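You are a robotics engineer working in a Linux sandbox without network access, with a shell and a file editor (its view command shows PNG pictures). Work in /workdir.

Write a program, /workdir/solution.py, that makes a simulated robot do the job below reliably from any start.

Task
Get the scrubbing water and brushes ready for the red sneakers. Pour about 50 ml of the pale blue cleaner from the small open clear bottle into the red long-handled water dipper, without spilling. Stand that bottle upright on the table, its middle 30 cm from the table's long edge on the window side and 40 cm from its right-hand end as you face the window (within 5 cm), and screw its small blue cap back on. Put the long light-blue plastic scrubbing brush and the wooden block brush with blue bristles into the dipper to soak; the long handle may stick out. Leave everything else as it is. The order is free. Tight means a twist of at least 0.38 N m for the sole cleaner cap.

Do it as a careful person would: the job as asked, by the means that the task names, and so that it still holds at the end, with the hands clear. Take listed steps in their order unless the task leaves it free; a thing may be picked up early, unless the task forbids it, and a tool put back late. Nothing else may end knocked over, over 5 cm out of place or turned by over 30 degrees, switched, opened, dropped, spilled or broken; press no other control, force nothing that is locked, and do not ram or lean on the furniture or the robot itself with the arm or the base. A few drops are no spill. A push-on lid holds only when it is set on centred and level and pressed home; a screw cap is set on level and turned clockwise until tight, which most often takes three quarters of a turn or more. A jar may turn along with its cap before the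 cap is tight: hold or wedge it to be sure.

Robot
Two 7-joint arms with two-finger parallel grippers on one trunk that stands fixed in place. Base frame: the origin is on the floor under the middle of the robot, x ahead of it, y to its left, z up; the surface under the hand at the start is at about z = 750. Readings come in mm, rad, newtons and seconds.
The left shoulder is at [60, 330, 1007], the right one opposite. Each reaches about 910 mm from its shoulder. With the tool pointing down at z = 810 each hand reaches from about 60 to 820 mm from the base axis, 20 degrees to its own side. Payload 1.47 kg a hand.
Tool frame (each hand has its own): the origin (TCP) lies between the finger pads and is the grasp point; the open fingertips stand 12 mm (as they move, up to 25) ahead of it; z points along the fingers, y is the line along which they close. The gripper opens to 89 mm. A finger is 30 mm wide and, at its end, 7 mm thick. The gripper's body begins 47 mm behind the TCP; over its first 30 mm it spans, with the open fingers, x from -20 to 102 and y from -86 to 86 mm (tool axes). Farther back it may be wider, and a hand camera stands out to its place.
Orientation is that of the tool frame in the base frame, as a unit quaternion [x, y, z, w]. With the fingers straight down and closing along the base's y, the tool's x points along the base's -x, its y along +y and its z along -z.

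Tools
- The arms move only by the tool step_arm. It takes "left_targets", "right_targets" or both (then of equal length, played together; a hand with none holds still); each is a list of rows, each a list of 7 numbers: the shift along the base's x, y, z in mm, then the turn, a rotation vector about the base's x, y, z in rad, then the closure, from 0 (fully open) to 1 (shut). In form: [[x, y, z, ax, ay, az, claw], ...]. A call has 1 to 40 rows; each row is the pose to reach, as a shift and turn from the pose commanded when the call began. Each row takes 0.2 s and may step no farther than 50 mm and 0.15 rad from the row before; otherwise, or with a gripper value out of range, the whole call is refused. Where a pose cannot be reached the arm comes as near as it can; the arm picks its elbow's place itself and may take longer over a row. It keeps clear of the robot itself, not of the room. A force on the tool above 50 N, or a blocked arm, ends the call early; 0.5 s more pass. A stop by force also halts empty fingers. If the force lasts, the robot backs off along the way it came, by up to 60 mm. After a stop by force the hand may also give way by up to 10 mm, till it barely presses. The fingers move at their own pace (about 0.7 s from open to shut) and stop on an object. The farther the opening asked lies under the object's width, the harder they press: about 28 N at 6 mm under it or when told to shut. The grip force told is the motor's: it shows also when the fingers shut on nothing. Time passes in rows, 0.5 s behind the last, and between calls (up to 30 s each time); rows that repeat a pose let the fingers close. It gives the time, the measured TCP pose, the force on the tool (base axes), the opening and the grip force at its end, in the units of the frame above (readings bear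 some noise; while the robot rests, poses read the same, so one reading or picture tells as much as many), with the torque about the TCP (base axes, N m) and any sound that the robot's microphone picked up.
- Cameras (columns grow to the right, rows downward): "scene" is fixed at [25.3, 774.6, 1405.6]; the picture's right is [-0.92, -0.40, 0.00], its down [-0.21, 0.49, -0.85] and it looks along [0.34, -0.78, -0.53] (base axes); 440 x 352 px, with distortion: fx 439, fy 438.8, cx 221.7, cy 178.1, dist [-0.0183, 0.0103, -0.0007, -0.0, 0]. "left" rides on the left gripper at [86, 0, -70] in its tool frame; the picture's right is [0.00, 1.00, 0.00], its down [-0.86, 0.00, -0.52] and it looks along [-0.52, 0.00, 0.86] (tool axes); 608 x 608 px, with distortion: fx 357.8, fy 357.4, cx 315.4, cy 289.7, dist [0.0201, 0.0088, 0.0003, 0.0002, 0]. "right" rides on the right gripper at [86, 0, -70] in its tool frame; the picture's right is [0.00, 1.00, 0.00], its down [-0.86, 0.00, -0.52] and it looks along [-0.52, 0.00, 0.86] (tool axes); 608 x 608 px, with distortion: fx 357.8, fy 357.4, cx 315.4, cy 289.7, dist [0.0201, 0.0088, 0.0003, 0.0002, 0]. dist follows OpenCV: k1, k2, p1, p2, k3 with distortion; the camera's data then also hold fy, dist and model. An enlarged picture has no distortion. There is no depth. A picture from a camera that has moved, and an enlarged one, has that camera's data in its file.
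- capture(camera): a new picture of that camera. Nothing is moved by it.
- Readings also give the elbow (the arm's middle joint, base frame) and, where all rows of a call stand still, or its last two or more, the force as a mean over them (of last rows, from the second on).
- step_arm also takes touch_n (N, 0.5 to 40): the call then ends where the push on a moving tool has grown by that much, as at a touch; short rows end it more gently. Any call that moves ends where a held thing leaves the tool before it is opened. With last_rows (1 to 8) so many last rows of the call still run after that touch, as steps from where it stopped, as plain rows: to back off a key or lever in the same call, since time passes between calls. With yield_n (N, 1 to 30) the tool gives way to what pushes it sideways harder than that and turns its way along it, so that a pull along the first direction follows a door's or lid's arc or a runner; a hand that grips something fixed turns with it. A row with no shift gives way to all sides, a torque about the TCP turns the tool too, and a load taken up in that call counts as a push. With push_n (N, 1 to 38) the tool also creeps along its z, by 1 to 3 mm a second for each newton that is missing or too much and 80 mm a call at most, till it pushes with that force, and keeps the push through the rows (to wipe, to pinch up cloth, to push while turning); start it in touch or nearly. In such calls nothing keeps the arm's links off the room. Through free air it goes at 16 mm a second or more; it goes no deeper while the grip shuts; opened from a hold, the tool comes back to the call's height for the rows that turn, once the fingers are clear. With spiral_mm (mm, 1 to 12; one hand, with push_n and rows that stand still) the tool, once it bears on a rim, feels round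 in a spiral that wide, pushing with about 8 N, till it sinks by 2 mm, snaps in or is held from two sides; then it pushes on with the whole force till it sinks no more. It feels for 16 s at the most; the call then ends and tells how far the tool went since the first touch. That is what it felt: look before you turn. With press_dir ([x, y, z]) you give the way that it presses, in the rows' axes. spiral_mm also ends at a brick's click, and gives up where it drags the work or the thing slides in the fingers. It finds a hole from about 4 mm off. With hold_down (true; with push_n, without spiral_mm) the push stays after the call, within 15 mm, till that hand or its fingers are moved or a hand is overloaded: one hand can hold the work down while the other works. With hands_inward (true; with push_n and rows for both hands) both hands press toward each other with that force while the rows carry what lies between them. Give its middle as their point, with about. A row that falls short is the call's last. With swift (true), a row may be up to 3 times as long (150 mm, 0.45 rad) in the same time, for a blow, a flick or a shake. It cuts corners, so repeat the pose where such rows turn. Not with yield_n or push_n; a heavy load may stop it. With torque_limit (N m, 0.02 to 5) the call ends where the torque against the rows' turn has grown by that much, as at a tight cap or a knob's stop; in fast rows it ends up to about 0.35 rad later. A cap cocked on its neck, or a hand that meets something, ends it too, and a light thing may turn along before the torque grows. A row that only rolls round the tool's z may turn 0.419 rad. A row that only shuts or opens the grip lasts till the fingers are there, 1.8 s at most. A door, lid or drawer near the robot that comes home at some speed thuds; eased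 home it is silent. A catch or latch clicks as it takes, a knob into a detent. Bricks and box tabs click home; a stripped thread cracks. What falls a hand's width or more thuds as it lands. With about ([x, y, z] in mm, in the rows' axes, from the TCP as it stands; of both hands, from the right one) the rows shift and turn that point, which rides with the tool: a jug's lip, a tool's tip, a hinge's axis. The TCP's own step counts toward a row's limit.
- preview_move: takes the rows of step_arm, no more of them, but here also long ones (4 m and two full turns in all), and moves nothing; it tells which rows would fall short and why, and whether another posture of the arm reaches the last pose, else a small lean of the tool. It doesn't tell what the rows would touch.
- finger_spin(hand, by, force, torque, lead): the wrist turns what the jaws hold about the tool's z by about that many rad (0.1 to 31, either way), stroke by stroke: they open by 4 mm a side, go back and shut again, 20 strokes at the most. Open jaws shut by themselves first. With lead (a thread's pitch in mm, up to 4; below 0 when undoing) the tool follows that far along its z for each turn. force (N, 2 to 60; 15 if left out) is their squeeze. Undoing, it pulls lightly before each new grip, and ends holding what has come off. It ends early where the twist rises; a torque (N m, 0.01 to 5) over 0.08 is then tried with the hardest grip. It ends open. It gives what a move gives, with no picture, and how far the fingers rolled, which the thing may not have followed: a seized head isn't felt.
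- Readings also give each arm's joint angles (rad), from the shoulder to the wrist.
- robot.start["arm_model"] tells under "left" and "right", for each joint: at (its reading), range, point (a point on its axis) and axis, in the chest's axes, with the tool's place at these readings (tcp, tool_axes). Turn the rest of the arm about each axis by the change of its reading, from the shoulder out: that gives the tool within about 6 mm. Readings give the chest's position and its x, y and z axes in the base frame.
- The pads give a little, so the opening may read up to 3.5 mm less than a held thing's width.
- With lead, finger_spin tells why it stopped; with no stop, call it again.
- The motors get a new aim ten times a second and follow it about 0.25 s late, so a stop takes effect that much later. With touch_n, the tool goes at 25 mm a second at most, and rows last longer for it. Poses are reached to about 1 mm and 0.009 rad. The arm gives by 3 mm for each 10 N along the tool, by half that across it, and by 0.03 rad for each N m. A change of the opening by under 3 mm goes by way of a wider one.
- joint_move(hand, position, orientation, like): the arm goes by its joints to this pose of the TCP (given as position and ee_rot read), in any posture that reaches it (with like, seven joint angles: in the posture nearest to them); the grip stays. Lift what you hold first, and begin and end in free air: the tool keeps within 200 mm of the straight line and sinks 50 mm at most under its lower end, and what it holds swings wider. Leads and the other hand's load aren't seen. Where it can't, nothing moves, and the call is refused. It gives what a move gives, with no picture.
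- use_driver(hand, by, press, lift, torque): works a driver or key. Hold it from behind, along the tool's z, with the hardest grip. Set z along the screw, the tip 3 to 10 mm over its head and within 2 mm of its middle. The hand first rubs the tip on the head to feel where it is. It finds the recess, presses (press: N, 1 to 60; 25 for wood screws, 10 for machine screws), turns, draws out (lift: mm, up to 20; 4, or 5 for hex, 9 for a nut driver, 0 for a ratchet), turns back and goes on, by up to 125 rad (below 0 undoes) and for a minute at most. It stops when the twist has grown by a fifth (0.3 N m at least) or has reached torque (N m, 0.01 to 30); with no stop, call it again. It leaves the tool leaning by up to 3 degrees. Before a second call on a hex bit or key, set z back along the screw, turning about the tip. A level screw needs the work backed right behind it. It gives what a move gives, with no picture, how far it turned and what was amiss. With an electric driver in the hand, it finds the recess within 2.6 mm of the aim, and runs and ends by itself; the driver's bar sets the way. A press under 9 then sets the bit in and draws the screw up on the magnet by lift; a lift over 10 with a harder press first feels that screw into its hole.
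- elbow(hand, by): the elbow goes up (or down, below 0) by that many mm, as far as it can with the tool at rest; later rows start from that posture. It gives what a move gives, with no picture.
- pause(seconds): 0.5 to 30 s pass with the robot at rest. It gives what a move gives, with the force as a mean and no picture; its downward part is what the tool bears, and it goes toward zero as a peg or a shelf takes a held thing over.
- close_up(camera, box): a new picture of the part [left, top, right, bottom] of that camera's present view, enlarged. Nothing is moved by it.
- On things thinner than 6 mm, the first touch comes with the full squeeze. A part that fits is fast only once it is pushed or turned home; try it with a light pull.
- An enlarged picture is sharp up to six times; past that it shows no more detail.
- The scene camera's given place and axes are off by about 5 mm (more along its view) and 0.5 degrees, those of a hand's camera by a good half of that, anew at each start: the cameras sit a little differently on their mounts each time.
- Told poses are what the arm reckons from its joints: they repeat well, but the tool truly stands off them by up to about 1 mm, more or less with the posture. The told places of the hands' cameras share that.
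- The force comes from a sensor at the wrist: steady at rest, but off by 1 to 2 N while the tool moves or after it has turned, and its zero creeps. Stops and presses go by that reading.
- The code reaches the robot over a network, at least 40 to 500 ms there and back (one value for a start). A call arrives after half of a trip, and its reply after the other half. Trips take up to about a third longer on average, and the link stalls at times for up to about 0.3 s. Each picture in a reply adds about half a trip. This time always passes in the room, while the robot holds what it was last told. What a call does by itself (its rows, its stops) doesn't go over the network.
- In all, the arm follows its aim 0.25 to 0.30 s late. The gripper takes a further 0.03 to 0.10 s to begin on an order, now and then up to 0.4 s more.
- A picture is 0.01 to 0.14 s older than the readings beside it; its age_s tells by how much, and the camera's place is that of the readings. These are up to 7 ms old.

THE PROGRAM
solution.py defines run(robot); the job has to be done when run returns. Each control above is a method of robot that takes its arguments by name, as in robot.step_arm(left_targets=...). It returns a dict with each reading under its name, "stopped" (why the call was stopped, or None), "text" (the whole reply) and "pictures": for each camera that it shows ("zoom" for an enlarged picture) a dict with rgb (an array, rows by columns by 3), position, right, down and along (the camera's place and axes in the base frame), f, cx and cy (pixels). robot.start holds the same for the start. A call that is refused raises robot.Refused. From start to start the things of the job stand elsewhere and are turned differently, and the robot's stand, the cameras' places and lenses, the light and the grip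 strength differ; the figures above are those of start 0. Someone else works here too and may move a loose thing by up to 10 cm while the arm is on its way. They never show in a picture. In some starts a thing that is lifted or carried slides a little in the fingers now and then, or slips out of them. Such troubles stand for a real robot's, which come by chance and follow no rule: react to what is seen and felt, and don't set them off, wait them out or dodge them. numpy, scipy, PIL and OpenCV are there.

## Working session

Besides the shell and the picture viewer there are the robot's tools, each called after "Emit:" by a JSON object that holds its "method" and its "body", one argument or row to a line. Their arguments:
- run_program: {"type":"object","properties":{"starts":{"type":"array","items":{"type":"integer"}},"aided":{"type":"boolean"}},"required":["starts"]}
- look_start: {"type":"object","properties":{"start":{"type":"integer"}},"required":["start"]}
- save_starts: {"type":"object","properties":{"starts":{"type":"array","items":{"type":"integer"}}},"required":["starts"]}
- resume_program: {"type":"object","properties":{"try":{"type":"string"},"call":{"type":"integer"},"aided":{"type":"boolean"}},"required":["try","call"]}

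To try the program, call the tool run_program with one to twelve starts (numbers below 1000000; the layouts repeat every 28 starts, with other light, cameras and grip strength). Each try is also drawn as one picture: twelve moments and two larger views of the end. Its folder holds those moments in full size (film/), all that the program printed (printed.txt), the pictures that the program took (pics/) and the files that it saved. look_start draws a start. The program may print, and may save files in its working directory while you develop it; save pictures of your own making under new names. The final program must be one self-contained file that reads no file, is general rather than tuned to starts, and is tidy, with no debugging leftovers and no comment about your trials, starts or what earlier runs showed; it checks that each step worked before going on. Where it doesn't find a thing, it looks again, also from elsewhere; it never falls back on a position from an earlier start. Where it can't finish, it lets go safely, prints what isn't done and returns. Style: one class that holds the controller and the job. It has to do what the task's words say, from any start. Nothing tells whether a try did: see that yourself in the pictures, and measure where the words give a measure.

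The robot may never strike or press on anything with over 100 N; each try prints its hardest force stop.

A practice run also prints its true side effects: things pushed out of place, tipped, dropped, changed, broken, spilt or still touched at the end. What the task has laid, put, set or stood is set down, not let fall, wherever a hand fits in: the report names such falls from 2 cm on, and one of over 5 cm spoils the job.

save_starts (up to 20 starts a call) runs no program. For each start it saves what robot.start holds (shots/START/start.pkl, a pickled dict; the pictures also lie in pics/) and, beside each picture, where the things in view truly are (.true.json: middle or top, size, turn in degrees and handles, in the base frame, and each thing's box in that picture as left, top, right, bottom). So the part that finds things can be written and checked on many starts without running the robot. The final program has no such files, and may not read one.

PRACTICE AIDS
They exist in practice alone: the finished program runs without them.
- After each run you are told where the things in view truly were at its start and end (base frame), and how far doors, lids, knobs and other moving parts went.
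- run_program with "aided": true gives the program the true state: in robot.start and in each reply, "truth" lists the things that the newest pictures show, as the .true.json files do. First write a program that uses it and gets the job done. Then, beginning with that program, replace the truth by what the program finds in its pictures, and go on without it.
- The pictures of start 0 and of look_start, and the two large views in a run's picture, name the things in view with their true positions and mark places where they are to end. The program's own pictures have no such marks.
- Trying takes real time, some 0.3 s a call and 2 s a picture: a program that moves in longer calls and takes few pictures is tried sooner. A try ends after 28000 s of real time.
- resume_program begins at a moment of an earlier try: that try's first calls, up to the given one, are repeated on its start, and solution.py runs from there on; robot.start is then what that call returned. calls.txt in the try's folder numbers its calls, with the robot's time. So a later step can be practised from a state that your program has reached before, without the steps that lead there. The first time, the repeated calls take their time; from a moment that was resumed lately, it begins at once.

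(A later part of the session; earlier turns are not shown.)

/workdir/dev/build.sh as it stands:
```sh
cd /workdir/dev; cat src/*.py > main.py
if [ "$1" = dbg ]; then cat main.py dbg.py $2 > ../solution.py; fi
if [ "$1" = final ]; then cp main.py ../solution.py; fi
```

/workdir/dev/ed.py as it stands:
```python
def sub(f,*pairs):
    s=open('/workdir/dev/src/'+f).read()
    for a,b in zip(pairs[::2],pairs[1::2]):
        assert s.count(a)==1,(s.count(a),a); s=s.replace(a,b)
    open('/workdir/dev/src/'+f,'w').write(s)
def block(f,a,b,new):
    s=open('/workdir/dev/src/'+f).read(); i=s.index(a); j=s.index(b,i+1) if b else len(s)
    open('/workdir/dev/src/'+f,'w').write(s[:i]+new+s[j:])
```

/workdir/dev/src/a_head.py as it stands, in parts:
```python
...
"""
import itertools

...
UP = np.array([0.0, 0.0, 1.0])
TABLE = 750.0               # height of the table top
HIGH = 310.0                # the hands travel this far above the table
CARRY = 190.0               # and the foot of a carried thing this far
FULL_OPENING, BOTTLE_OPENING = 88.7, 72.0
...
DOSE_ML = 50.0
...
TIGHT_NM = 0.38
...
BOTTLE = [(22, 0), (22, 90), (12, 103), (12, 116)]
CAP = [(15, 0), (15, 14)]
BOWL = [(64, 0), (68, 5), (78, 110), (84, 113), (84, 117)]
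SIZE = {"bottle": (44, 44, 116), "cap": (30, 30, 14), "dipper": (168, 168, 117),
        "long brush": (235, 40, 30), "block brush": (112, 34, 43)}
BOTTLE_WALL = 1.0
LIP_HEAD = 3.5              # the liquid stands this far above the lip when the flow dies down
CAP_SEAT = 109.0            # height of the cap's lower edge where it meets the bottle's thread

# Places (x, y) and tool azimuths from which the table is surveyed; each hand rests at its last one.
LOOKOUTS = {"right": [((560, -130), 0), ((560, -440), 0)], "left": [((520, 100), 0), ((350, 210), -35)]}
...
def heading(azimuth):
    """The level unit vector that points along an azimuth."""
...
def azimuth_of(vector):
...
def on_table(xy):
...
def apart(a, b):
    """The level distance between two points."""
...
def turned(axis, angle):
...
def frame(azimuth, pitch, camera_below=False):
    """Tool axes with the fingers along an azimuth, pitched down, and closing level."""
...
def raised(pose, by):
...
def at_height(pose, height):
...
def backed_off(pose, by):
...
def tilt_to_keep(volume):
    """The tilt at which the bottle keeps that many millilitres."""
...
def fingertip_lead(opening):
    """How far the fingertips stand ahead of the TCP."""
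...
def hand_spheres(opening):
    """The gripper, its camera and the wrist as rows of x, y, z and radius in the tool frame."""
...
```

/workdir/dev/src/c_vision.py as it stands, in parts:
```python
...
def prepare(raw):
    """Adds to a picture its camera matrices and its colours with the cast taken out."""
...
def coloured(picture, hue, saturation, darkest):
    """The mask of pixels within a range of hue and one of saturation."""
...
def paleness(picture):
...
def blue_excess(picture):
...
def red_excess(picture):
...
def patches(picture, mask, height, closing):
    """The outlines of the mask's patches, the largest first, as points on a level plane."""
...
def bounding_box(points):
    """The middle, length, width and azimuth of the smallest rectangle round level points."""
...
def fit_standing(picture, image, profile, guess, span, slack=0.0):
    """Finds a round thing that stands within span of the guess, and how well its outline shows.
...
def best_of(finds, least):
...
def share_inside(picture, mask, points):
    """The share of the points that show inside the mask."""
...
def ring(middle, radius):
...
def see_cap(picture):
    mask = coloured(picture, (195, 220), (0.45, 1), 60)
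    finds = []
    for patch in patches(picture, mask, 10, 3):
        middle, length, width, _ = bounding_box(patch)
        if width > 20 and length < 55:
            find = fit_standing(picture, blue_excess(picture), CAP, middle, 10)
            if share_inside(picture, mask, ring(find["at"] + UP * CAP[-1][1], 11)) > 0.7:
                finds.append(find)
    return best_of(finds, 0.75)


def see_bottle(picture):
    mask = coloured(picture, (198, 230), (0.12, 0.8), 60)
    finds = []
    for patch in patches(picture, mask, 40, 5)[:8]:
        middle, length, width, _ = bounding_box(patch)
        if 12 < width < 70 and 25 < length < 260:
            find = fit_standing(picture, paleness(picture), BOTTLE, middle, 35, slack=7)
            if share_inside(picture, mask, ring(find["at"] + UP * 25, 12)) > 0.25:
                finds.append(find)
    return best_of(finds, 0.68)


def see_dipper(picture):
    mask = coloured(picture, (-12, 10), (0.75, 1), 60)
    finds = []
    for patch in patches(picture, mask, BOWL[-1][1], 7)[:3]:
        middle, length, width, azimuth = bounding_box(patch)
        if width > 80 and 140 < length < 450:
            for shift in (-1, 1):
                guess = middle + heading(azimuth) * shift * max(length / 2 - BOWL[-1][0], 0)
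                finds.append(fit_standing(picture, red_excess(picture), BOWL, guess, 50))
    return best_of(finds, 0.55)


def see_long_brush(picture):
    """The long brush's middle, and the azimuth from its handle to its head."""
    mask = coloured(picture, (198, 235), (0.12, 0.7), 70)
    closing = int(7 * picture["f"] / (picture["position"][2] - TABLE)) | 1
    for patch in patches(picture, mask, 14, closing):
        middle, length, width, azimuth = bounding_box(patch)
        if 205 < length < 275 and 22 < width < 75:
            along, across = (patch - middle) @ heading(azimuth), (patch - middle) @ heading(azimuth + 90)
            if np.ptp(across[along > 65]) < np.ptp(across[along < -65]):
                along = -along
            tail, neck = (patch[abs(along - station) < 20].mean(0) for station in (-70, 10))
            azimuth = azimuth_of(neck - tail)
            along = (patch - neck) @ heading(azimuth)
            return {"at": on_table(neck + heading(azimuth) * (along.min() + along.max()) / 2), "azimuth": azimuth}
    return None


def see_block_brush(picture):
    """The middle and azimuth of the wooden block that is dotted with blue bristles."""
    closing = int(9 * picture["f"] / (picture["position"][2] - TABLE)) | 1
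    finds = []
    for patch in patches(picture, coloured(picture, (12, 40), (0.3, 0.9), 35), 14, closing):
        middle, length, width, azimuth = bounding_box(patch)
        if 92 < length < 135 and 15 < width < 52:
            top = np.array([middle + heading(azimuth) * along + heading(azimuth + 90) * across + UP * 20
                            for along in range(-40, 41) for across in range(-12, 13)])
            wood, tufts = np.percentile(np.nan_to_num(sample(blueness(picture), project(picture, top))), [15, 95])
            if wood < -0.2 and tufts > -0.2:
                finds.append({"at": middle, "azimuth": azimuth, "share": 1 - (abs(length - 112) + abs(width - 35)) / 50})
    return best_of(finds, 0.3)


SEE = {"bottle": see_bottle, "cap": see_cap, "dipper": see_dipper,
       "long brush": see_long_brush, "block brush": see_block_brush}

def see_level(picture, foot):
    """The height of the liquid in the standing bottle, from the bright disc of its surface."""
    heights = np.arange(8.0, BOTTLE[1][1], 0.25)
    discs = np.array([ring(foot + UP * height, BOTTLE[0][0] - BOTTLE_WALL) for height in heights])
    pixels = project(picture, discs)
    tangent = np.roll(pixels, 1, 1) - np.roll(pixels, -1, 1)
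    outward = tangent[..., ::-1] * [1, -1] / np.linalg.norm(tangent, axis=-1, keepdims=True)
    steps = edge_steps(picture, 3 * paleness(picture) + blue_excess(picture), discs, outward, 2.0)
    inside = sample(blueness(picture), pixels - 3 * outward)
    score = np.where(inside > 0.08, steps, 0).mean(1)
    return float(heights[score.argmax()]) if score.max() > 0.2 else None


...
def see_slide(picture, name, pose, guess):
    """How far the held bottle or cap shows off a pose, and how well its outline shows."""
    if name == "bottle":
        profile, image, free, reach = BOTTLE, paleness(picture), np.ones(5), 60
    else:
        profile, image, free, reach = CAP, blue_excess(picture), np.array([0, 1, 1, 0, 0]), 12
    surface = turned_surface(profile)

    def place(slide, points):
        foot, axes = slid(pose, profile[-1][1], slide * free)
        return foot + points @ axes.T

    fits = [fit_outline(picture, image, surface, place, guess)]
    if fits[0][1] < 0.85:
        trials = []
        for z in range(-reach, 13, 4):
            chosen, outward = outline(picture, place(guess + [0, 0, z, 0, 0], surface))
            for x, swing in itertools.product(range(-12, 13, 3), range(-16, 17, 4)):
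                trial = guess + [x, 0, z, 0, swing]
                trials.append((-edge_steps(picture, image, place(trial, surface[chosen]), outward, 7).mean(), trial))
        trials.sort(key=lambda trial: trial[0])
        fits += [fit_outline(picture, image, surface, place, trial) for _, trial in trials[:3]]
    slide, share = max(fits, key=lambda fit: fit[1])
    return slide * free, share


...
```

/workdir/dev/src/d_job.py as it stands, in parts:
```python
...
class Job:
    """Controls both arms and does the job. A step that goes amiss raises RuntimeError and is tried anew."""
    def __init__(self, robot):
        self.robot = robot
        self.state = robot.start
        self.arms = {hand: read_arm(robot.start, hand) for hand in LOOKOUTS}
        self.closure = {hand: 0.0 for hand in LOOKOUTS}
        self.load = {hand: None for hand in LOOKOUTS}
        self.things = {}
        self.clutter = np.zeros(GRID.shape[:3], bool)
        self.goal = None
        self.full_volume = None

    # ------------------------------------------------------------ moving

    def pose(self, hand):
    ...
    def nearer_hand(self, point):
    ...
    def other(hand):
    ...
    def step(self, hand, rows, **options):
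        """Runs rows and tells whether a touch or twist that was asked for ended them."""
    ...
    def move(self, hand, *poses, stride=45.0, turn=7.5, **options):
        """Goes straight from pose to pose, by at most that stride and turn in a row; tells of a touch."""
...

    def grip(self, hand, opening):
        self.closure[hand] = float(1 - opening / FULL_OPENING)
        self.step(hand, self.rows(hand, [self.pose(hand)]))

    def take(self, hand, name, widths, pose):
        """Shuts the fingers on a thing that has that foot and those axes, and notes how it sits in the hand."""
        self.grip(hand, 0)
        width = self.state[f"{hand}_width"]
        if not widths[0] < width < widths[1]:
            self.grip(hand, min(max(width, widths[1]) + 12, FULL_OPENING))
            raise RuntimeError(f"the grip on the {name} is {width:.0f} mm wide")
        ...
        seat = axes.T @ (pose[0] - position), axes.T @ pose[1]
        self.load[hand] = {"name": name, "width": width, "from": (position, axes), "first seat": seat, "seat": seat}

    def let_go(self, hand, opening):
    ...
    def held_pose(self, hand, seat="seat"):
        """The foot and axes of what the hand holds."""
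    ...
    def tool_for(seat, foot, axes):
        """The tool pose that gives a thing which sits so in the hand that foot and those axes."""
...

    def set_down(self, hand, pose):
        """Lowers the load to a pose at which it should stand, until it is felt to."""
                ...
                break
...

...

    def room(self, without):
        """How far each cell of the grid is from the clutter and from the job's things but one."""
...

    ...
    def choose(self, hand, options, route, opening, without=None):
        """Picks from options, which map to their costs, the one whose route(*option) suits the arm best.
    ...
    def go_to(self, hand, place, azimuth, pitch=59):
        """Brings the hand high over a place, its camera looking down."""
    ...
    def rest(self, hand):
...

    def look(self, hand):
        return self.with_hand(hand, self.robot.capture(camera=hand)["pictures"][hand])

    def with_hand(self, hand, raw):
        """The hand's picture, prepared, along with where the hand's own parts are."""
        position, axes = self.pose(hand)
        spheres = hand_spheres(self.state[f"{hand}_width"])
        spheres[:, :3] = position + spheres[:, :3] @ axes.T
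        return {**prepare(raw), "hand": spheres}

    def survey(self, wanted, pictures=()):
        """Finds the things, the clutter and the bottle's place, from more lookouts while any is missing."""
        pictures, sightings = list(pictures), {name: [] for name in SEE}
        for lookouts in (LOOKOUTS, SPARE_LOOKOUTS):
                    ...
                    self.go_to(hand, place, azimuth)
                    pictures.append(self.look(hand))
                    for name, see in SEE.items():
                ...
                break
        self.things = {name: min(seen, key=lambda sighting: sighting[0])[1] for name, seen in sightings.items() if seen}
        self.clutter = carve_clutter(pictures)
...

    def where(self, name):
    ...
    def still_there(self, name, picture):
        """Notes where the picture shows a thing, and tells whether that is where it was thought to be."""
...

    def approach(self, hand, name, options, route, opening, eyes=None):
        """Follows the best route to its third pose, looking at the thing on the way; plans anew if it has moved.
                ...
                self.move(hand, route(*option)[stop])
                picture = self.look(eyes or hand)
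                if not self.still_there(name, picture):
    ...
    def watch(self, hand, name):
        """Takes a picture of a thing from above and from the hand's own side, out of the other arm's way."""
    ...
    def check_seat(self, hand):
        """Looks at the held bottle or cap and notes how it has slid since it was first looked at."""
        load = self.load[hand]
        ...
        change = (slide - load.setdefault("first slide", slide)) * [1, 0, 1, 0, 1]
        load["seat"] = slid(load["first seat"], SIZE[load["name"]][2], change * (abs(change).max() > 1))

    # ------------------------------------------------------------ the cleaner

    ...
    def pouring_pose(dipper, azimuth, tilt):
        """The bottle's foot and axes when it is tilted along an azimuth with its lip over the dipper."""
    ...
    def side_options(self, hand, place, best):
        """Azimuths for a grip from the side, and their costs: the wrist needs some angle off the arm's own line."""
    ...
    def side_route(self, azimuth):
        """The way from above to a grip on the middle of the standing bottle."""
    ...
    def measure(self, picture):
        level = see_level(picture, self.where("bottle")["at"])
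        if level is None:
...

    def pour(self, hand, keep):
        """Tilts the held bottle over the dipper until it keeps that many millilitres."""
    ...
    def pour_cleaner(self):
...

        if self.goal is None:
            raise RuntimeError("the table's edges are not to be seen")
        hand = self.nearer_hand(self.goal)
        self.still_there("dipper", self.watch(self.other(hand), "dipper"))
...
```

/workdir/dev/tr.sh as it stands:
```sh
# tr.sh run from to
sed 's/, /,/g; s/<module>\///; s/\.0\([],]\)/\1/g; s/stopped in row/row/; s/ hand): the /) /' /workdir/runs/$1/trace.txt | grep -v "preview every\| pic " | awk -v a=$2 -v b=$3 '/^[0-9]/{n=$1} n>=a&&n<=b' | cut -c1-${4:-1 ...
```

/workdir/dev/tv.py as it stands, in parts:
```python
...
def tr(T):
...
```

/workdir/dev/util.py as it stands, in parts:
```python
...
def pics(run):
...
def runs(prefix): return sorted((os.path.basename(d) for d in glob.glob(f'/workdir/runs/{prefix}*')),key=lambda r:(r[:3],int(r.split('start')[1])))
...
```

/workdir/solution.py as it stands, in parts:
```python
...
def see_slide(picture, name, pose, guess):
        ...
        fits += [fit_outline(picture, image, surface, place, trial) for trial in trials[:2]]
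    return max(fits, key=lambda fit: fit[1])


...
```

View /workdir/dev/v.png

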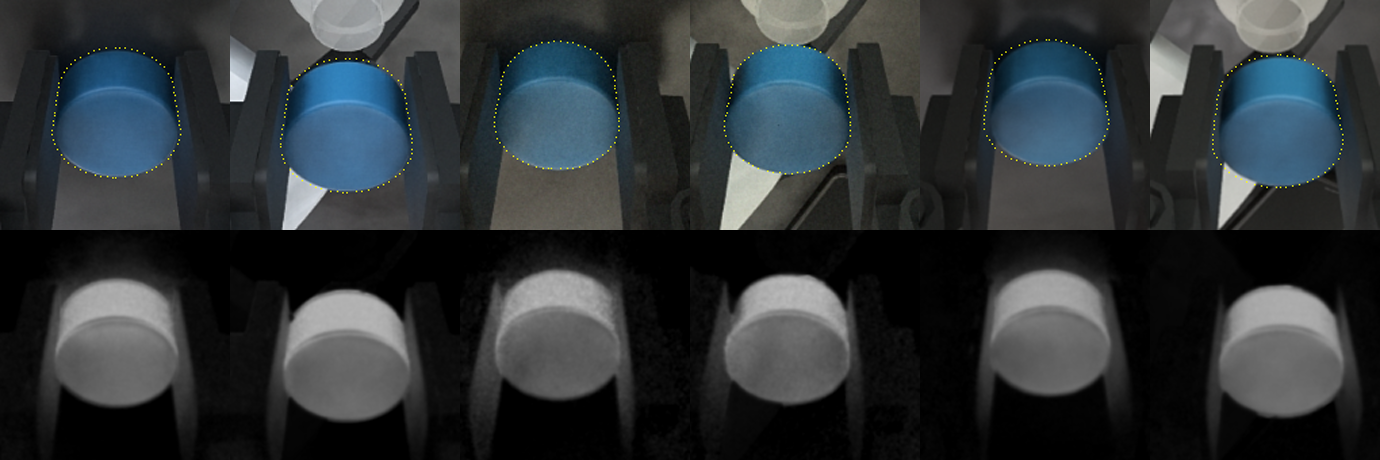

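```bash
cd /workdir/dev && for s in 11 25; do sh tr.sh 012_start$s 46 72 150 | grep "cap" | grep -v "still_there\|File\|Error\|raise\|self" | sed 's/ q \[.*\]//'; done
```

```text
47 80.2 close_bottle/pick_cap/move r [468.9,-281.1,775.6] F [0,-0.5,-0.3] Tz -0.07 w 52.6 0.0  
48 81.3 close_bottle/pick_cap/grip r [468.7,-280.9,775.5] F [-0.3,-0.7,-0.6] Tz -0.07 w 29.9 6.3  
49 82.6 close_bottle/pick_cap/grip r [468.7,-280.9,775.5] F [-0.2,-0.8,-0.3] Tz -0.06 w 46.4 0.1  
50 85.8 close_bottle/pick_cap/move r [470,-282,775.9] F [0.5,-0.6,-0.7] Tz -0.06 w 46.4 0.0  
51 87.2 pick_cap/take/grip r [470,-281.9,776] F [0.4,-0.4,-0.6] Tz -0.07 w 29.5 28.5  
      TRUE cap [469,-282,757] yaw -90.0 tilt 0 [750,764]
     see_slide ('cap',[-3.5,-0.4,-3.7,-0.5,2.5],0.86) (0.0s)
53 90.0 close_bottle/pick_cap/move r [468.4,-281.2,1059.7] F [0.5,-0.4,-0.8] Tz -0.07 w 29.5 27.6  
      TRUE cap [541,-454,1134] yaw -8.0 tilt 40 [1117,1152]
      TRUE cap [542,-454,1134] yaw -8.0 tilt 40 [1117,1152]
      TRUE cap [541,-454,1134] yaw -8.0 tilt 40 [1117,1152]
66 112.6 close_bottle/seat_cap/move r [608.8,-266.3,925] F [0.6,0.1,-0.4] Tz -0.06 w 29.5 28.1  
      TRUE cap [607,-266,910] yaw -94.0 tilt 0 [903,917]
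     see_slide ('cap',[-4,-0,0.1,-0.8,2.6],0.99) (0.1s)
68 114.5 close_bottle/seat_cap/move r [608.8,-267.1,894.2] F [0.5,-0.4,-0.7] Tz -0.06 w 29.5 28.2  
69 117.8 close_bottle/seat_cap/move r [610.4,-266.6,880.7] F [0.4,-0.1,0.5] Tz 0.0 w 29.5 27.9 STOP row 11 (right) force 
70 122.6 close_bottle/screw_cap/move r [608.9,-267.4,879.8] F [-3.8,-0.8,3.4] Tz 0.01 w 29.5 28.2  
71 124.6 screw_cap/let_go/grip r [608.1,-267.6,879.8] F [-0.5,0,-0.2] Tz -0.02 w 40.3 0.1  
72 127.8 close_bottle/screw_cap/move r [610.2,-265.5,878.4] F [0.3,0.2,0] Tz -0.02 w 40.3 0.1  
47 72.2 close_bottle/pick_cap/move r [566,-231.3,774.5] F [0.2,-2,0.7] Tz -0.01 w 52.0 0.0  
48 73.7 close_bottle/pick_cap/grip r [565.9,-231.3,774.9] F [0.1,-1.9,0.1] Tz -0.01 w 29.9 8.1  
49 74.7 close_bottle/pick_cap/grip r [566.9,-231.4,774.9] F [0.3,-2.2,0.2] Tz 0.0 w 46.3 0.0  
50 77.7 close_bottle/pick_cap/move r [565.8,-231.2,775.7] F [0,-0.5,0.4] Tz -0.01 w 46.3 0.0  
51 79.0 pick_cap/take/grip r [566.3,-231.5,776.3] F [0.6,-0.7,3.5] Tz -0.01 w 29.6 28.1  
      TRUE cap [566,-231,757] yaw -90.0 tilt 0 [750,764]
     see_slide ('cap',[-2.3,-3.2,-7,0.1,2.7],0.79) (0.2s)
53 81.5 close_bottle/pick_cap/move r [565.8,-232.5,1059.3] F [0.2,-0.9,0.9] Tz -0.01 w 29.6 27.4  
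      TRUE cap [634,-406,1136] yaw -10.0 tilt 40 [1119,1153]
66 101.1 close_bottle/seat_cap/move r [699.2,-216.9,923.5] F [-0.2,-0.6,0.1] Tz -0.03 w 29.6 27.6  
      TRUE cap [699,-217,913] yaw -51.0 tilt 0 [906,920]
     see_slide ('cap',[-2.1,-5,1,-0.7,3.7],0.93) (0.0s)
68 102.7 close_bottle/seat_cap/move r [699.5,-218.7,892.5] F [-0.1,-1.1,0.7] Tz -0.01 w 29.6 27.8  
69 104.8 close_bottle/seat_cap/move r [699.7,-217.9,885.9] F [-0.2,0.2,1.2] Tz 0.01 w 29.6 27.9 STOP row 7 (right) force
70 122.0 close_bottle/seat_cap r [700.5,-221.8,885.8] F [-0.1,5.3,7.8] Tz -0.05 w 29.6 28.3  ['the right tool went since 
```

```bash
cd /workdir/dev && python - <<'E'
from ed import *
sub('c_vision.py','''    if name == "bottle":
        profile, image, free, reach = BOTTLE, paleness(picture), np.ones(5), 60
    else:
        profile, image, free, reach = CAP, blue_excess(picture), np.array([0, 1, 1, 0, 0]), 12
''','''    profile, image, reach = (BOTTLE, paleness(picture), 60) if name == "bottle" else (CAP, blue_excess(picture), 12)
''','slide * free)','slide)','''    slide, share = max(fits, key=lambda fit: fit[1])
    return slide * free, share
''','''    return max(fits, key=lambda fit: fit[1])
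''')
block('c_vision.py','def see_dipper','def see_long_brush','''def see_dipper(picture):
    mask = coloured(picture, *COLOUR["dipper"])
    finds = []
    for patch in patches(picture, mask, BOWL[-1][1], 7)[:3]:
        middle, length, width, azimuth = bounding_box(patch)
        if width > 40 and 120 < length < 450:
            for shift in (-1, 1):
                guess = middle + heading(azimuth) * shift * max(length / 2 - BOWL[-1][0], 0)
                find = fit_standing(picture, red_excess(picture), BOWL, guess, 60)
                if share_inside(picture, mask, ring(find["at"] + UP * 110, 76)) > 0.5:
                    finds.append(find)
    return best_of(finds, 0.45)


''')
sub('c_vision.py','coloured(picture, (195, 220), (0.45, 1), 60)','coloured(picture, *COLOUR["cap"])',
 'coloured(picture, (198, 230), (0.12, 0.8), 60)','coloured(picture, *COLOUR["bottle"])',
 'coloured(picture, (198, 235), (0.12, 0.7), 70)','coloured(picture, *COLOUR["long brush"])',
 'coloured(picture, (12, 40), (0.3, 0.9), 35)','coloured(picture, *COLOUR["block brush"])',
 '''def see_level(''','''def shows_capped(picture, foot):
    return share_inside(picture, coloured(picture, *COLOUR["cap"]), ring(foot + UP * (CAP_SEAT + 11), 12)) > 0.6


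def see_soaking(picture, name, dipper):
    """Where a brush shows in the dipper, seen from above; or None."""
    inside = [patch[np.linalg.norm((patch - dipper)[:, :2], axis=1) < BOWL[-1][0] + 5]
              for patch in patches(picture, coloured(picture, *COLOUR[name]), WATER + 10, 5)]
    boxes = [bounding_box(patch) for patch in inside if len(patch) > 20]
    for middle, length, width, azimuth in boxes:
        if length > 35 and width > 8 and apart(middle, dipper) < 70:
            return {"at": middle, "azimuth": azimuth}
    return None


def see_level(''')
sub('a_head.py','''BOTTLE_WALL = 1.0
''','''BOTTLE_WALL = 1.0
WATER = 65.0                # depth of the water in the dipper
''','''# Places (x, y)''','''# The things' colours: ranges of hue and of saturation, and the least brightness.
COLOUR = {"bottle": ((198, 230), (0.12, 0.8), 60), "cap": ((195, 220), (0.45, 1), 60),
          "dipper": ((-12, 10), (0.75, 1), 60), "long brush": ((198, 235), (0.12, 0.7), 70),
          "block brush": ((12, 40), (0.3, 0.9), 35)}

# Places (x, y)''')

sub('d_job.py','''        self.full_volume = None

''','''        self.full_volume = None
        self.cap_turn = 0.0

''','"from": (position, axes)','"rest": (position, axes)')
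block('d_job.py','    def set_down','    def room','''    def reach_down(self, hand, grasp):
        """Lowers the open fingers round a thing, feeling for what may be in their way."""
        self.move(hand, raised(grasp, 45), stride=25)
        if self.move(hand, grasp, stride=5, touch_n=10) and self.pose(hand)[0][2] > grasp[0][2] + 3:
            raise RuntimeError(f"the {hand} hand met something on its way down")

    def set_down(self, hand, pose):
        """Lowers the load toward a pose at which it should stand, until it is felt to."""
        for _ in range(3):
            if not self.move(hand, raised(pose, -12), stride=3, touch_n=3):
                raise RuntimeError(f"the {self.load[hand]['name']} met nothing to stand on")
            if self.pose(hand)[0][2] < pose[0][2] + 3:
                break

    def rise(self, hand):
        if self.pose(hand)[0][2] < TABLE + HIGH - 25:
            self.move(hand, at_height(self.pose(hand), HIGH))

    def clear_hand(self, hand):
        """Puts what the hand holds back where it last rested, lets go and rises."""
        load = self.load[hand]
        if load and np.linalg.norm(self.pose(hand)[0] - load["rest"][0]) > 10:
            self.rise(hand)
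            self.move(hand, at_height(load["rest"], HIGH), raised(load["rest"], 80), stride=30, turn=6)
            self.set_down(hand, load["rest"])
        if load:
            self.let_go(hand, load["width"] * 1.5)
        self.rise(hand)

''')
sub('d_job.py','opening, eyes=None):','opening):','self.look(eyes or hand)','self.look(hand)',
'''        """Looks at the held bottle or cap and notes how it has slid since it was first looked at."""''',
'''        """Looks at the held bottle or cap, notes how it has slid since it was first looked at, and tells how far."""''',
'''change * (abs(change).max() > 1))
''','''change * (abs(change).max() > 1))
        return np.linalg.norm(change)
''','see_level(picture, self.where("bottle")["at"])','see_level(picture, self.where("bottle")["foot"])')
block('d_job.py','    def pour(self',None,'''    def lift_bottle(self, hand, azimuth):
        grasp = self.side_route(azimuth)[-1]
        self.move(hand, grasp, stride=20)
        self.take(hand, "bottle", (39, 48), (on_table(self.pose(hand)[0]), turned(UP, azimuth)))
        self.check_seat(hand)
        self.move(hand, raised(grasp, CARRY), stride=25)

    def pour(self, hand, keep):
        """Tilts the held bottle over the dipper until it keeps that many millilitres.

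        Tells whether it did: a bottle that has slid far in the fingers needs a new grip first.
        """
        def tilted(azimuth, tilt):
            return self.tool_for(self.load[hand]["seat"], *self.pouring_pose(self.where("dipper")["at"], azimuth, tilt))

        def route(azimuth):
            return [tilted(azimuth, tilt) for tilt in (0, 25, 50, 70, final + 4, 50, 0)]

        final, present = tilt_to_keep(keep), azimuth_of(self.pose(hand)[1][:, 2])
        dry = tilt_to_keep(self.full_volume) - 14
        options = {(present + swing,): abs(swing) / 100 for swing in range(-90, 91, 10)}
        for _ in range(4):
            if self.check_seat(hand) > 15:
                return False
            azimuth, = self.choose(hand, options, route, SIZE["bottle"][1], without="bottle")
            if self.check_seat(hand) > 15:
                return False
            if self.still_there("dipper", self.look(self.other(hand))):
                self.move(hand, *(tilted(azimuth, tilt) for tilt in np.linspace(0, dry, 14)))
                self.check_seat(hand)
                if self.still_there("dipper", self.look(self.other(hand))):
                    break
                self.move(hand, raised(self.pose(hand), 60))
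        else:
            raise RuntimeError("the dipper does not stay in one place")
        self.move(hand, *(tilted(azimuth, tilt) for tilt in np.linspace(dry, final - 4, 13)))
        with contextlib.suppress(RuntimeError):
            self.check_seat(hand)
        tilts = [*np.linspace(final - 3, final, 4), *[final] * 18, *np.linspace(final - 3, 0, 15)]
        self.move(hand, *(tilted(azimuth, tilt) for tilt in tilts))
        return True

    def stand_bottle(self, hand):
        """Stands the held bottle at its place and backs off; gives the hand's azimuth and a picture of the bottle."""
        def standing(azimuth):
            return self.tool_for(self.load[hand]["seat"], self.goal, turned(UP, azimuth))

        def route(azimuth):
            away = backed_off(standing(azimuth), 100)
            return [raised(standing(azimuth), CARRY), standing(azimuth), away, at_height(away, HIGH)]

        azimuth, = self.choose(hand, self.side_options(hand, self.goal, 32), route, BOTTLE_OPENING, without="bottle")
        self.check_seat(hand)
        self.move(hand, raised(standing(azimuth), 60), stride=30)
        self.check_seat(hand)
        self.set_down(hand, standing(azimuth))
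        self.check_seat(hand)
        foot = self.held_pose(hand)[0]
        if foot[2] > TABLE + 9:
            raise RuntimeError("something lies at the bottle's place")
        self.things["bottle"] = {"at": on_table(foot)}
        self.let_go(hand, BOTTLE_OPENING)
        self.move(hand, self.side_route(azimuth)[2], stride=25)
        picture = self.look(hand)
        if not self.still_there("bottle", picture):
            raise RuntimeError("the bottle is not where it was stood")
        return azimuth, picture

    def pour_cleaner(self):
        """Pours the dose and stands the bottle at its place; reads the level there and adds what is missing."""
        def route(azimuth, swing):
            way = self.side_route(azimuth)
            seat = way[-1][1].T @ (self.where("bottle")["at"] - way[-1][0]), way[-1][1].T @ turned(UP, azimuth)
            pouring = [self.pouring_pose(self.where("dipper")["at"], azimuth + swing, tilt) for tilt in (0, 50, 92)]
            return way + [raised(way[-1], CARRY)] + [self.tool_for(seat, *pose) for pose in pouring]

        hand = self.nearer_hand(self.goal)
        self.still_there("dipper", self.watch(self.other(hand), "dipper"))
        options = {(azimuth, swing): cost + abs(swing) / 100 for swing in (-50, -25, 0, 25, 50)
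                   for (azimuth,), cost in self.side_options(hand, self.where("bottle")["at"], 32).items()}
        (azimuth, _), picture = self.approach(hand, "bottle", options, route, BOTTLE_OPENING)
        self.full_volume = self.full_volume or self.measure(picture)
        keep = self.full_volume - DOSE_ML
        for _ in range(7):
            poured = self.full_volume - self.measure(picture)
            if poured > DOSE_ML - 5:
                print(f"Poured about {poured:.0f} ml of the cleaner.")
                return
            self.lift_bottle(hand, azimuth)
            if self.pour(hand, keep):
                keep -= 4
            azimuth, picture = self.stand_bottle(hand)
        raise RuntimeError("too little cleaner comes out")

    def place_bottle(self):
        """Checks that the bottle stands at its place, and takes it there if it does not."""
        hand = self.nearer_hand(self.goal)
        self.still_there("bottle", self.watch(hand, "bottle"))
        place = self.where("bottle")["at"]
        if apart(place, self.goal) > 22:
            options = self.side_options(hand, place, 32)
            (azimuth,), _ = self.approach(hand, "bottle", options, self.side_route, BOTTLE_OPENING)
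            self.lift_bottle(hand, azimuth)
            self.stand_bottle(hand)
            self.rise(hand)

    # ------------------------------------------------------------ the cap

    def over_bottle(self, azimuth):
        return self.where("bottle")["at"] + UP * (CAP_SEAT + 75), frame(azimuth, 90)

    def pick_cap(self, hand, facing):
        """Picks up the cap, pinching it from two sides first so that it sits on the tool's axis."""
        height = 1.5 + fingertip_lead(SIZE["cap"][1])

        def route(azimuth, swing):
            first, second = ((self.where("cap")["at"] + UP * height, frame(a, 90)) for a in (azimuth + swing, azimuth))
            return [at_height(first, HIGH), at_height(first, 170), at_height(first, 75), first, second,
                    raised(second, CARRY), *(self.over_bottle(facing + turn) for turn in (90, 0, -90))]

        options = {(azimuth, swing): 0 if swing else 15 for azimuth in range(-150, 151, 15) for swing in (-90, 0, 90)}
        (azimuth, swing), _ = self.approach(hand, "cap", options, route, 52)
        first, second, lifted = route(azimuth, swing)[3:6]
        self.reach_down(hand, first)
        if swing:
            self.grip(hand, SIZE["cap"][1] - 3)
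            self.grip(hand, 46)
            self.move(hand, second, turn=8)
        self.take(hand, "cap", (26, 33), (on_table(self.pose(hand)[0]), turned(UP, azimuth)))
        self.check_seat(hand)
        self.move(hand, lifted, stride=30)

    def centre_on_bottle(self, hand, facing):
        """Finds the bottle's axis from two looks a quarter turn apart, between which the camera's error turns along."""
        for _ in range(4):
            sightings = []
            for turn in (90, 0):
                self.move(hand, self.over_bottle(facing + turn))
                if not self.still_there("bottle", self.look(hand)):
                    break
                sightings.append(self.where("bottle")["at"])
            else:
                first, second = sightings
                self.things["bottle"] = {"at": (first + second + np.cross(UP, first - second)) / 2}
                return
        raise RuntimeError("the bottle does not stay in one place")

    def seat_cap(self, hand, facing):
        """Sets the held cap level on the neck; if it lands on the rim, lifts it and aims a little aside."""
        def seated(aside):
            foot = self.where("bottle")["at"] + turned(UP, facing) @ [*aside, CAP_SEAT]
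            return self.tool_for(self.load[hand]["seat"], foot, turned(UP, facing))

        for aside in ((0, 0), (2, 0), (-2, 0), (0, 2), (0, -2), (4, 0), (-4, 0)):
            self.check_seat(hand)
            self.move(hand, raised(seated(aside), 16), stride=15)
            self.move(hand, raised(seated(aside), 12))
            if not self.move(hand, raised(seated(aside), -5), stride=1.5, touch_n=3):
                raise RuntimeError("the cap does not meet the bottle")
            self.check_seat(hand)
            if self.held_pose(hand)[0][2] < TABLE + CAP_SEAT + 3.5:
                self.load[hand]["rest"], self.cap_turn = self.pose(hand), 0.0
                return
            self.move(hand, raised(self.pose(hand), 8))
        raise RuntimeError("the cap does not go over the neck")

    def hold_bottle(self, hand):
        """Grips the standing bottle from the side, camera below, under the other hand; gives its azimuth."""
        def route(azimuth):
            grasp = foot + UP * 74 - heading(azimuth) * 8, frame(azimuth, 27, camera_below=True)
            return [at_height(backed_off(grasp, 120), HIGH), backed_off(grasp, 120), backed_off(grasp, 10), grasp]

        foot = self.where("bottle")["at"]
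        azimuth, = self.choose(hand, self.side_options(hand, foot, 22), route, BOTTLE_OPENING, without="bottle")
        self.grip(hand, BOTTLE_OPENING)
        for pose, stride in zip(route(azimuth)[1:], (45, 15, 4)):
            self.move(hand, pose, stride=stride)
        self.take(hand, "bottle", (39, 48), (foot, np.eye(3)))
        return azimuth

    def twist_cap(self, hand, start, end, **options):
        """Turns the cap on the neck to an azimuth, from a new grip at another if the hand is open; tells of a stop."""
        if not self.load[hand]:
            place = self.where("bottle")["at"] + UP * (CAP_SEAT + 23 - min(self.cap_turn, 360) / 90)
            self.move(hand, (place, frame(start, 90)), stride=10, turn=8)
            self.take(hand, "cap", (26, 33), (place, np.eye(3)))
        position, axes = self.pose(hand)
        stopped = self.move(hand, (position, frame(end, 90)), turn=4.5, **options)
        self.cap_turn -= np.degrees(Rotation.from_matrix(self.pose(hand)[1] @ axes.T).as_rotvec()[2])
        return stopped

    def screw_cap(self, hand, azimuth):
        """Turns the cap clockwise until it resists twice running; tells whether that was far enough to be home."""
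        stops = 0
        while stops < 2:
            if self.cap_turn > 1080:
                raise RuntimeError("the cap does not get tight")
            limit = TIGHT_NM + (0.1 if self.cap_turn < 600 else 0.02)
            stops = stops + 1 if self.twist_cap(hand, azimuth + 45, azimuth - 45, push_n=4, torque_limit=limit) else 0
            self.let_go(hand, 42)
        return self.cap_turn > 220

    def unscrew_cap(self, hand, azimuth):
        """Takes off a cap that has jammed askew, so that it can be laid down and picked up anew."""
        while self.cap_turn > -30:
            self.let_go(hand, 42)
            self.twist_cap(hand, azimuth - 45, azimuth + 45)
        self.move(hand, raised(self.pose(hand), 20), stride=3, touch_n=10)
        self.load[hand]["rest"] = self.goal - heading(0) * 140 + UP * 25, self.pose(hand)[1]

    def close_bottle(self):
        """Sets the cap on the bottle and screws it tight while the other hand holds the bottle."""
        hand = self.nearer_hand(self.goal)
        holder = self.other(hand)
        picture = self.watch(hand, "bottle")
        self.still_there("bottle", picture)
        facing = azimuth_of(self.where("bottle")["at"] - self.arms[holder]["links"][0]) + 22
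        if shows_capped(picture, self.where("bottle")["foot"]):
            self.choose(hand, {(facing,): 0}, lambda a: [at_height(self.over_bottle(a + turn), HIGH) for turn in (90, 0, -90)], 50)
            self.grip(hand, 50)
            self.centre_on_bottle(hand, facing)
        else:
            self.pick_cap(hand, facing)
            self.centre_on_bottle(hand, facing)
            self.seat_cap(hand, facing)
        azimuth = self.hold_bottle(holder)
        home = self.screw_cap(hand, azimuth)
        if not home:
            self.unscrew_cap(hand, azimuth)
        self.move(hand, raised(self.pose(hand), 70), stride=20)
        self.let_go(holder, BOTTLE_OPENING)
        self.move(holder, backed_off(self.pose(holder), 120), stride=20)
        self.rise(hand)
        self.rest(holder)
        if not home:
            raise RuntimeError("the cap jammed askew")
        picture = self.watch(hand, "bottle")
        self.still_there("bottle", picture)
        if not shows_capped(picture, self.where("bottle")["foot"]):
            raise RuntimeError("the cap is not on the bottle")
        self.things.pop("cap", None)
        print(f"The cap is tight after {self.cap_turn:.0f} degrees.")

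    # ------------------------------------------------------------ the brushes

    def look_into_dipper(self, hand):
        """A picture of the dipper from straight above."""
        azimuth = azimuth_of(self.where("dipper")["at"] - self.arms[hand]["links"][0])
        for _ in range(3):
            self.go_to(hand, self.where("dipper")["at"] - heading(azimuth) * 70, azimuth)
            picture = self.look(hand)
            if self.still_there("dipper", picture):
                break
        return picture

    def bring_to_dipper(self, hand, options, way, opening):
        """Carries a brush to where the dipper shows past it, checks that, and lays it in along way(*option)."""
        def route(*option):
            poses = way(*option)
            azimuth = azimuth_of(poses[0][1][:, 1]) + 90
            lookout = self.where("dipper")["at"] - heading(azimuth) * 50 + UP * 260, frame(azimuth, 85)
            return [lookout, at_height(poses[0], HIGH), *poses]

        for _ in range(4):
            option = self.choose(hand, options, route, opening, without="dipper")
            if self.still_there("dipper", self.look(hand)):
                break
        above, *poses = way(*option)
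        self.move(hand, at_height(above, HIGH), above, stride=30)
        self.move(hand, *poses, stride=5, touch_n=3)
        self.let_go(hand, opening)
        self.move(hand, raised(self.pose(hand), 60), stride=12)
        self.rise(hand)

    def lay_block_brush(self, hand):
        """Grips the block brush across its sides and floats it on the water."""
        def route(flip, pitch, shift):
            brush = self.where("block brush")
            axes = frame(brush["azimuth"] + flip, pitch)
            grasp = brush["at"] + heading(brush["azimuth"]) * shift + UP * 16 - axes[:, 2] * 12, axes
            return [at_height(grasp, HIGH), at_height(grasp, 190), at_height(grasp, 110), grasp, at_height(grasp, 260)]

        def way(azimuth):
            foot = self.where("dipper")["at"] + heading(azimuth + 90) * 10 + UP * (WATER - 9)
            floating = self.tool_for(self.load[hand]["seat"], foot, turned(UP, azimuth))
            return [raised(floating, 90), floating]

        options = {(flip, pitch, shift): abs(pitch - 90) / 3 + abs(shift) / 4
                   for flip in (0, 180) for pitch in (75, 90, 105) for shift in (-20, 0, 20)}
        option, _ = self.approach(hand, "block brush", options, route, 56)
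        *_, grasp, lifted = route(*option)
        self.reach_down(hand, grasp)
        brush = self.things.pop("block brush")
        self.take(hand, "block brush", (24, 48), (brush["at"], turned(UP, brush["azimuth"] + option[0])))
        self.move(hand, lifted, stride=30)
        outward = azimuth_of(self.where("dipper")["at"] - self.arms[hand]["links"][0])
        options = {(outward + swing,): abs(swing) / 10 for swing in range(-30, 31, 15)}
        self.bring_to_dipper(hand, options, way, self.load[hand]["width"] + 10)

    def lay_long_brush(self, hand):
        """Grips the long brush by its shaft and leans it head down in the dipper, nudging the block aside."""
        def route(pitch, back):
            brush = self.where("long brush")
            axes, lookout = frame(brush["azimuth"], pitch), (brush["at"], frame(brush["azimuth"], 70))
            tips = brush["at"] - heading(brush["azimuth"]) * back + UP * (1.5 + 15 * abs(np.cos(np.radians(pitch))))
            grasp = tips - axes[:, 2] * fingertip_lead(22), axes
            return [*(at_height(lookout, height) for height in (HIGH, 220, 160)), raised(grasp, 45), grasp,
                    at_height(grasp, 260)]

        def way(azimuth):
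            dipper, axes = self.where("dipper")["at"], turned(UP, azimuth)
            side = -1 if block_offset @ axes[:, 1] > 0 else 1
            return [self.tool_for(self.load[hand]["seat"], dipper + axes @ tip, axes @ turned([0, 1, 0], 52))
                    for tip in ((8, 30 * side, 135), (8, 30 * side, 35), (32, 16 * side, 12))]

        options = {(pitch, back): abs(pitch - 70) / 3 + abs(back - 20) / 4 for pitch in (70, 80, 90) for back in (5, 20, 35)}
        option, _ = self.approach(hand, "long brush", options, route, 46)
        *_, grasp, lifted = route(*option)
        self.reach_down(hand, grasp)
        brush = self.things.pop("long brush")
        tip = brush["at"] + heading(brush["azimuth"]) * SIZE["long brush"][0] / 2
        self.take(hand, "long brush", (8, 30), (tip, turned(UP, brush["azimuth"])))
        self.move(hand, lifted, stride=30)
        dipper = self.where("dipper")["at"]
        block = self.things.get("block brush") or {"at": dipper, "azimuth": azimuth_of(dipper - self.arms[hand]["links"][0])}
        block_offset = block["at"] - dipper
        options = {(block["azimuth"] + flip + swing,): abs(swing) / 3 for flip in (0, 180) for swing in range(-45, 46, 15)}
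        self.bring_to_dipper(hand, options, way, 36)

    def soak(self, name):
        """Lays a brush into the dipper unless it shows there, and checks that it then does."""
        def soaking(name):
            return see_soaking(picture, name, self.where("dipper")["at"])

        hand = self.nearer_hand(self.things.get(name, self.where("dipper"))["at"])
        self.rest(self.other(hand))
        picture = self.look_into_dipper(hand)
        if soaking("block brush"):
            self.things["block brush"] = soaking("block brush")
        if not soaking(name):
            {"block brush": self.lay_block_brush, "long brush": self.lay_long_brush}[name](hand)
            picture = self.look_into_dipper(hand)
        if not soaking(name):
            raise RuntimeError(f"the {name} does not show in the dipper")
        print(f"The {name} is in the dipper.")

    # ------------------------------------------------------------ the whole job

    def clear_hands(self):
        for hand in sorted(self.arms, key=lambda hand: -self.pose(hand)[0][2]):
            for _ in range(3):
                with contextlib.suppress(RuntimeError, self.robot.Refused):
                    self.clear_hand(hand)
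                    break

    def attempt(self, step, needs):
        """Tries a step; after a mishap clears the hands, surveys the table and tries again. Tells whether it worked."""
        for count in range(5):
            try:
                if count or self.goal is None:
                    self.survey(needs)
                step()
                return True
            except (RuntimeError, self.robot.Refused) as mishap:
                print(f"Mishap: {mishap}.")
                self.clear_hands()
        return False

    def run(self):
        plan = [("pouring the cleaner", self.pour_cleaner, list(SEE)),
                ("screwing the cap on", self.close_bottle, ["bottle", "cap"]),
                ("soaking the block brush", lambda: self.soak("block brush"), ["dipper", "block brush"]),
                ("soaking the long brush", lambda: self.soak("long brush"), ["dipper", "long brush"]),
                ("standing the bottle at its place", self.place_bottle, ["bottle"])]
        undone = [title for title, step, needs in plan if not self.attempt(step, needs)]
        self.clear_hands()
        print(f"Not done: {'; '.join(undone)}." if undone else "The job is done.")


def run(robot):
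    Job(robot).run()
''')
sub('a_head.py','import itertools','import contextlib\nimport itertools')
sub('d_job.py','def survey(self, wanted, pictures=()):','def survey(self, wanted):',
'pictures, sightings = list(pictures), {name: [] for name in SEE}','pictures, sightings = [self.look(hand) for hand in self.arms], {name: [] for name in SEE}',
'''        self.things = {name: min(seen''','''        if self.goal is None:
            raise RuntimeError("the table's edges are not to be seen")
        self.things = {name: min(seen''')
block('d_job.py','    def look(self','    def survey','''    def look(self, hand):
        """The hand camera's picture, prepared, along with where the hand's own parts are."""
        position, axes = self.pose(hand)
        spheres = hand_spheres(self.state[f"{hand}_width"])
        spheres[:, :3] = position + spheres[:, :3] @ axes.T
        return {**prepare(self.robot.capture(camera=hand)["pictures"][hand]), "hand": spheres}

''')
E
sh build.sh; python tv.py 012 dipper; python - <<'E'
from util import *; import main as M; from tv import tr
for r in runs('012')[1:]:
    log=json.load(open(f'../runs/{r}/log.json')); s=r
    for i,f in enumerate(pics(r)):
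        p=M.prepare(load(f)); d=M.on_table(tr(log[-1])['dipper'][0])
        if i in(4,9,29,30,31):
          for n in('block brush','long brush'):
            o=M.see_soaking(p,n,d)
            if o: s+=f" [{i} {n[0]} {np.round(o['at']-d)[:2]} {o['azimuth']:.0f}]"
        if i in(0,18,21,22,23,25):
            b=M.see_bottle(p); s+=f" c{i}:{b and M.shows_capped(p,b['foot'])}"
    print(s)
E
```

```text
dipper
start10: [2 -2,-5 0.96][3 -1,-7 0.96][4 -2,-8 0.96][9 -2,-7 0.93][10 -2,-8 0.97]
start11: [0 -2,0 0.71][3 0,-9 0.94][4 1,-9 0.96][9 1,-9 0.96][10 1,-9 0.96][18 0,6 0.71][19 -0,6 0.71][20 -0,6 0.71][25 0,5 0.71][28 2,-3 0.60][29 0,-4 0.92][30 -0,-3 0.69]
start12: [0 -1,4 0.83][3 2,-9 0.93][4 2,-8 0.96][9 2,-8 0.94][10 2,-8 0.96][18 -8,10 0.68][28 2,2 0.51][29 2,1 0.81][30 1,-3 0.65]
start25: [0 2,-5 0.75][2 -1,0 0.85][3 1,-1 0.96][4 1,-2 0.96][9 1,-2 0.96][10 2,-1 0.96][18 6,3 0.76]
s/pic 0.12161732187458113
012_start11 c0:False c18:False c21:False c22:False c23:None c25:True [29 b [-17. -13.] 113] [30 b [-35.   4.] 80]
012_start12 c0:False c18:False c21:False c22:True c23:True c25:True [29 b [11.  8.] 140]
012_start25 c0:False c18:False c21:False
```

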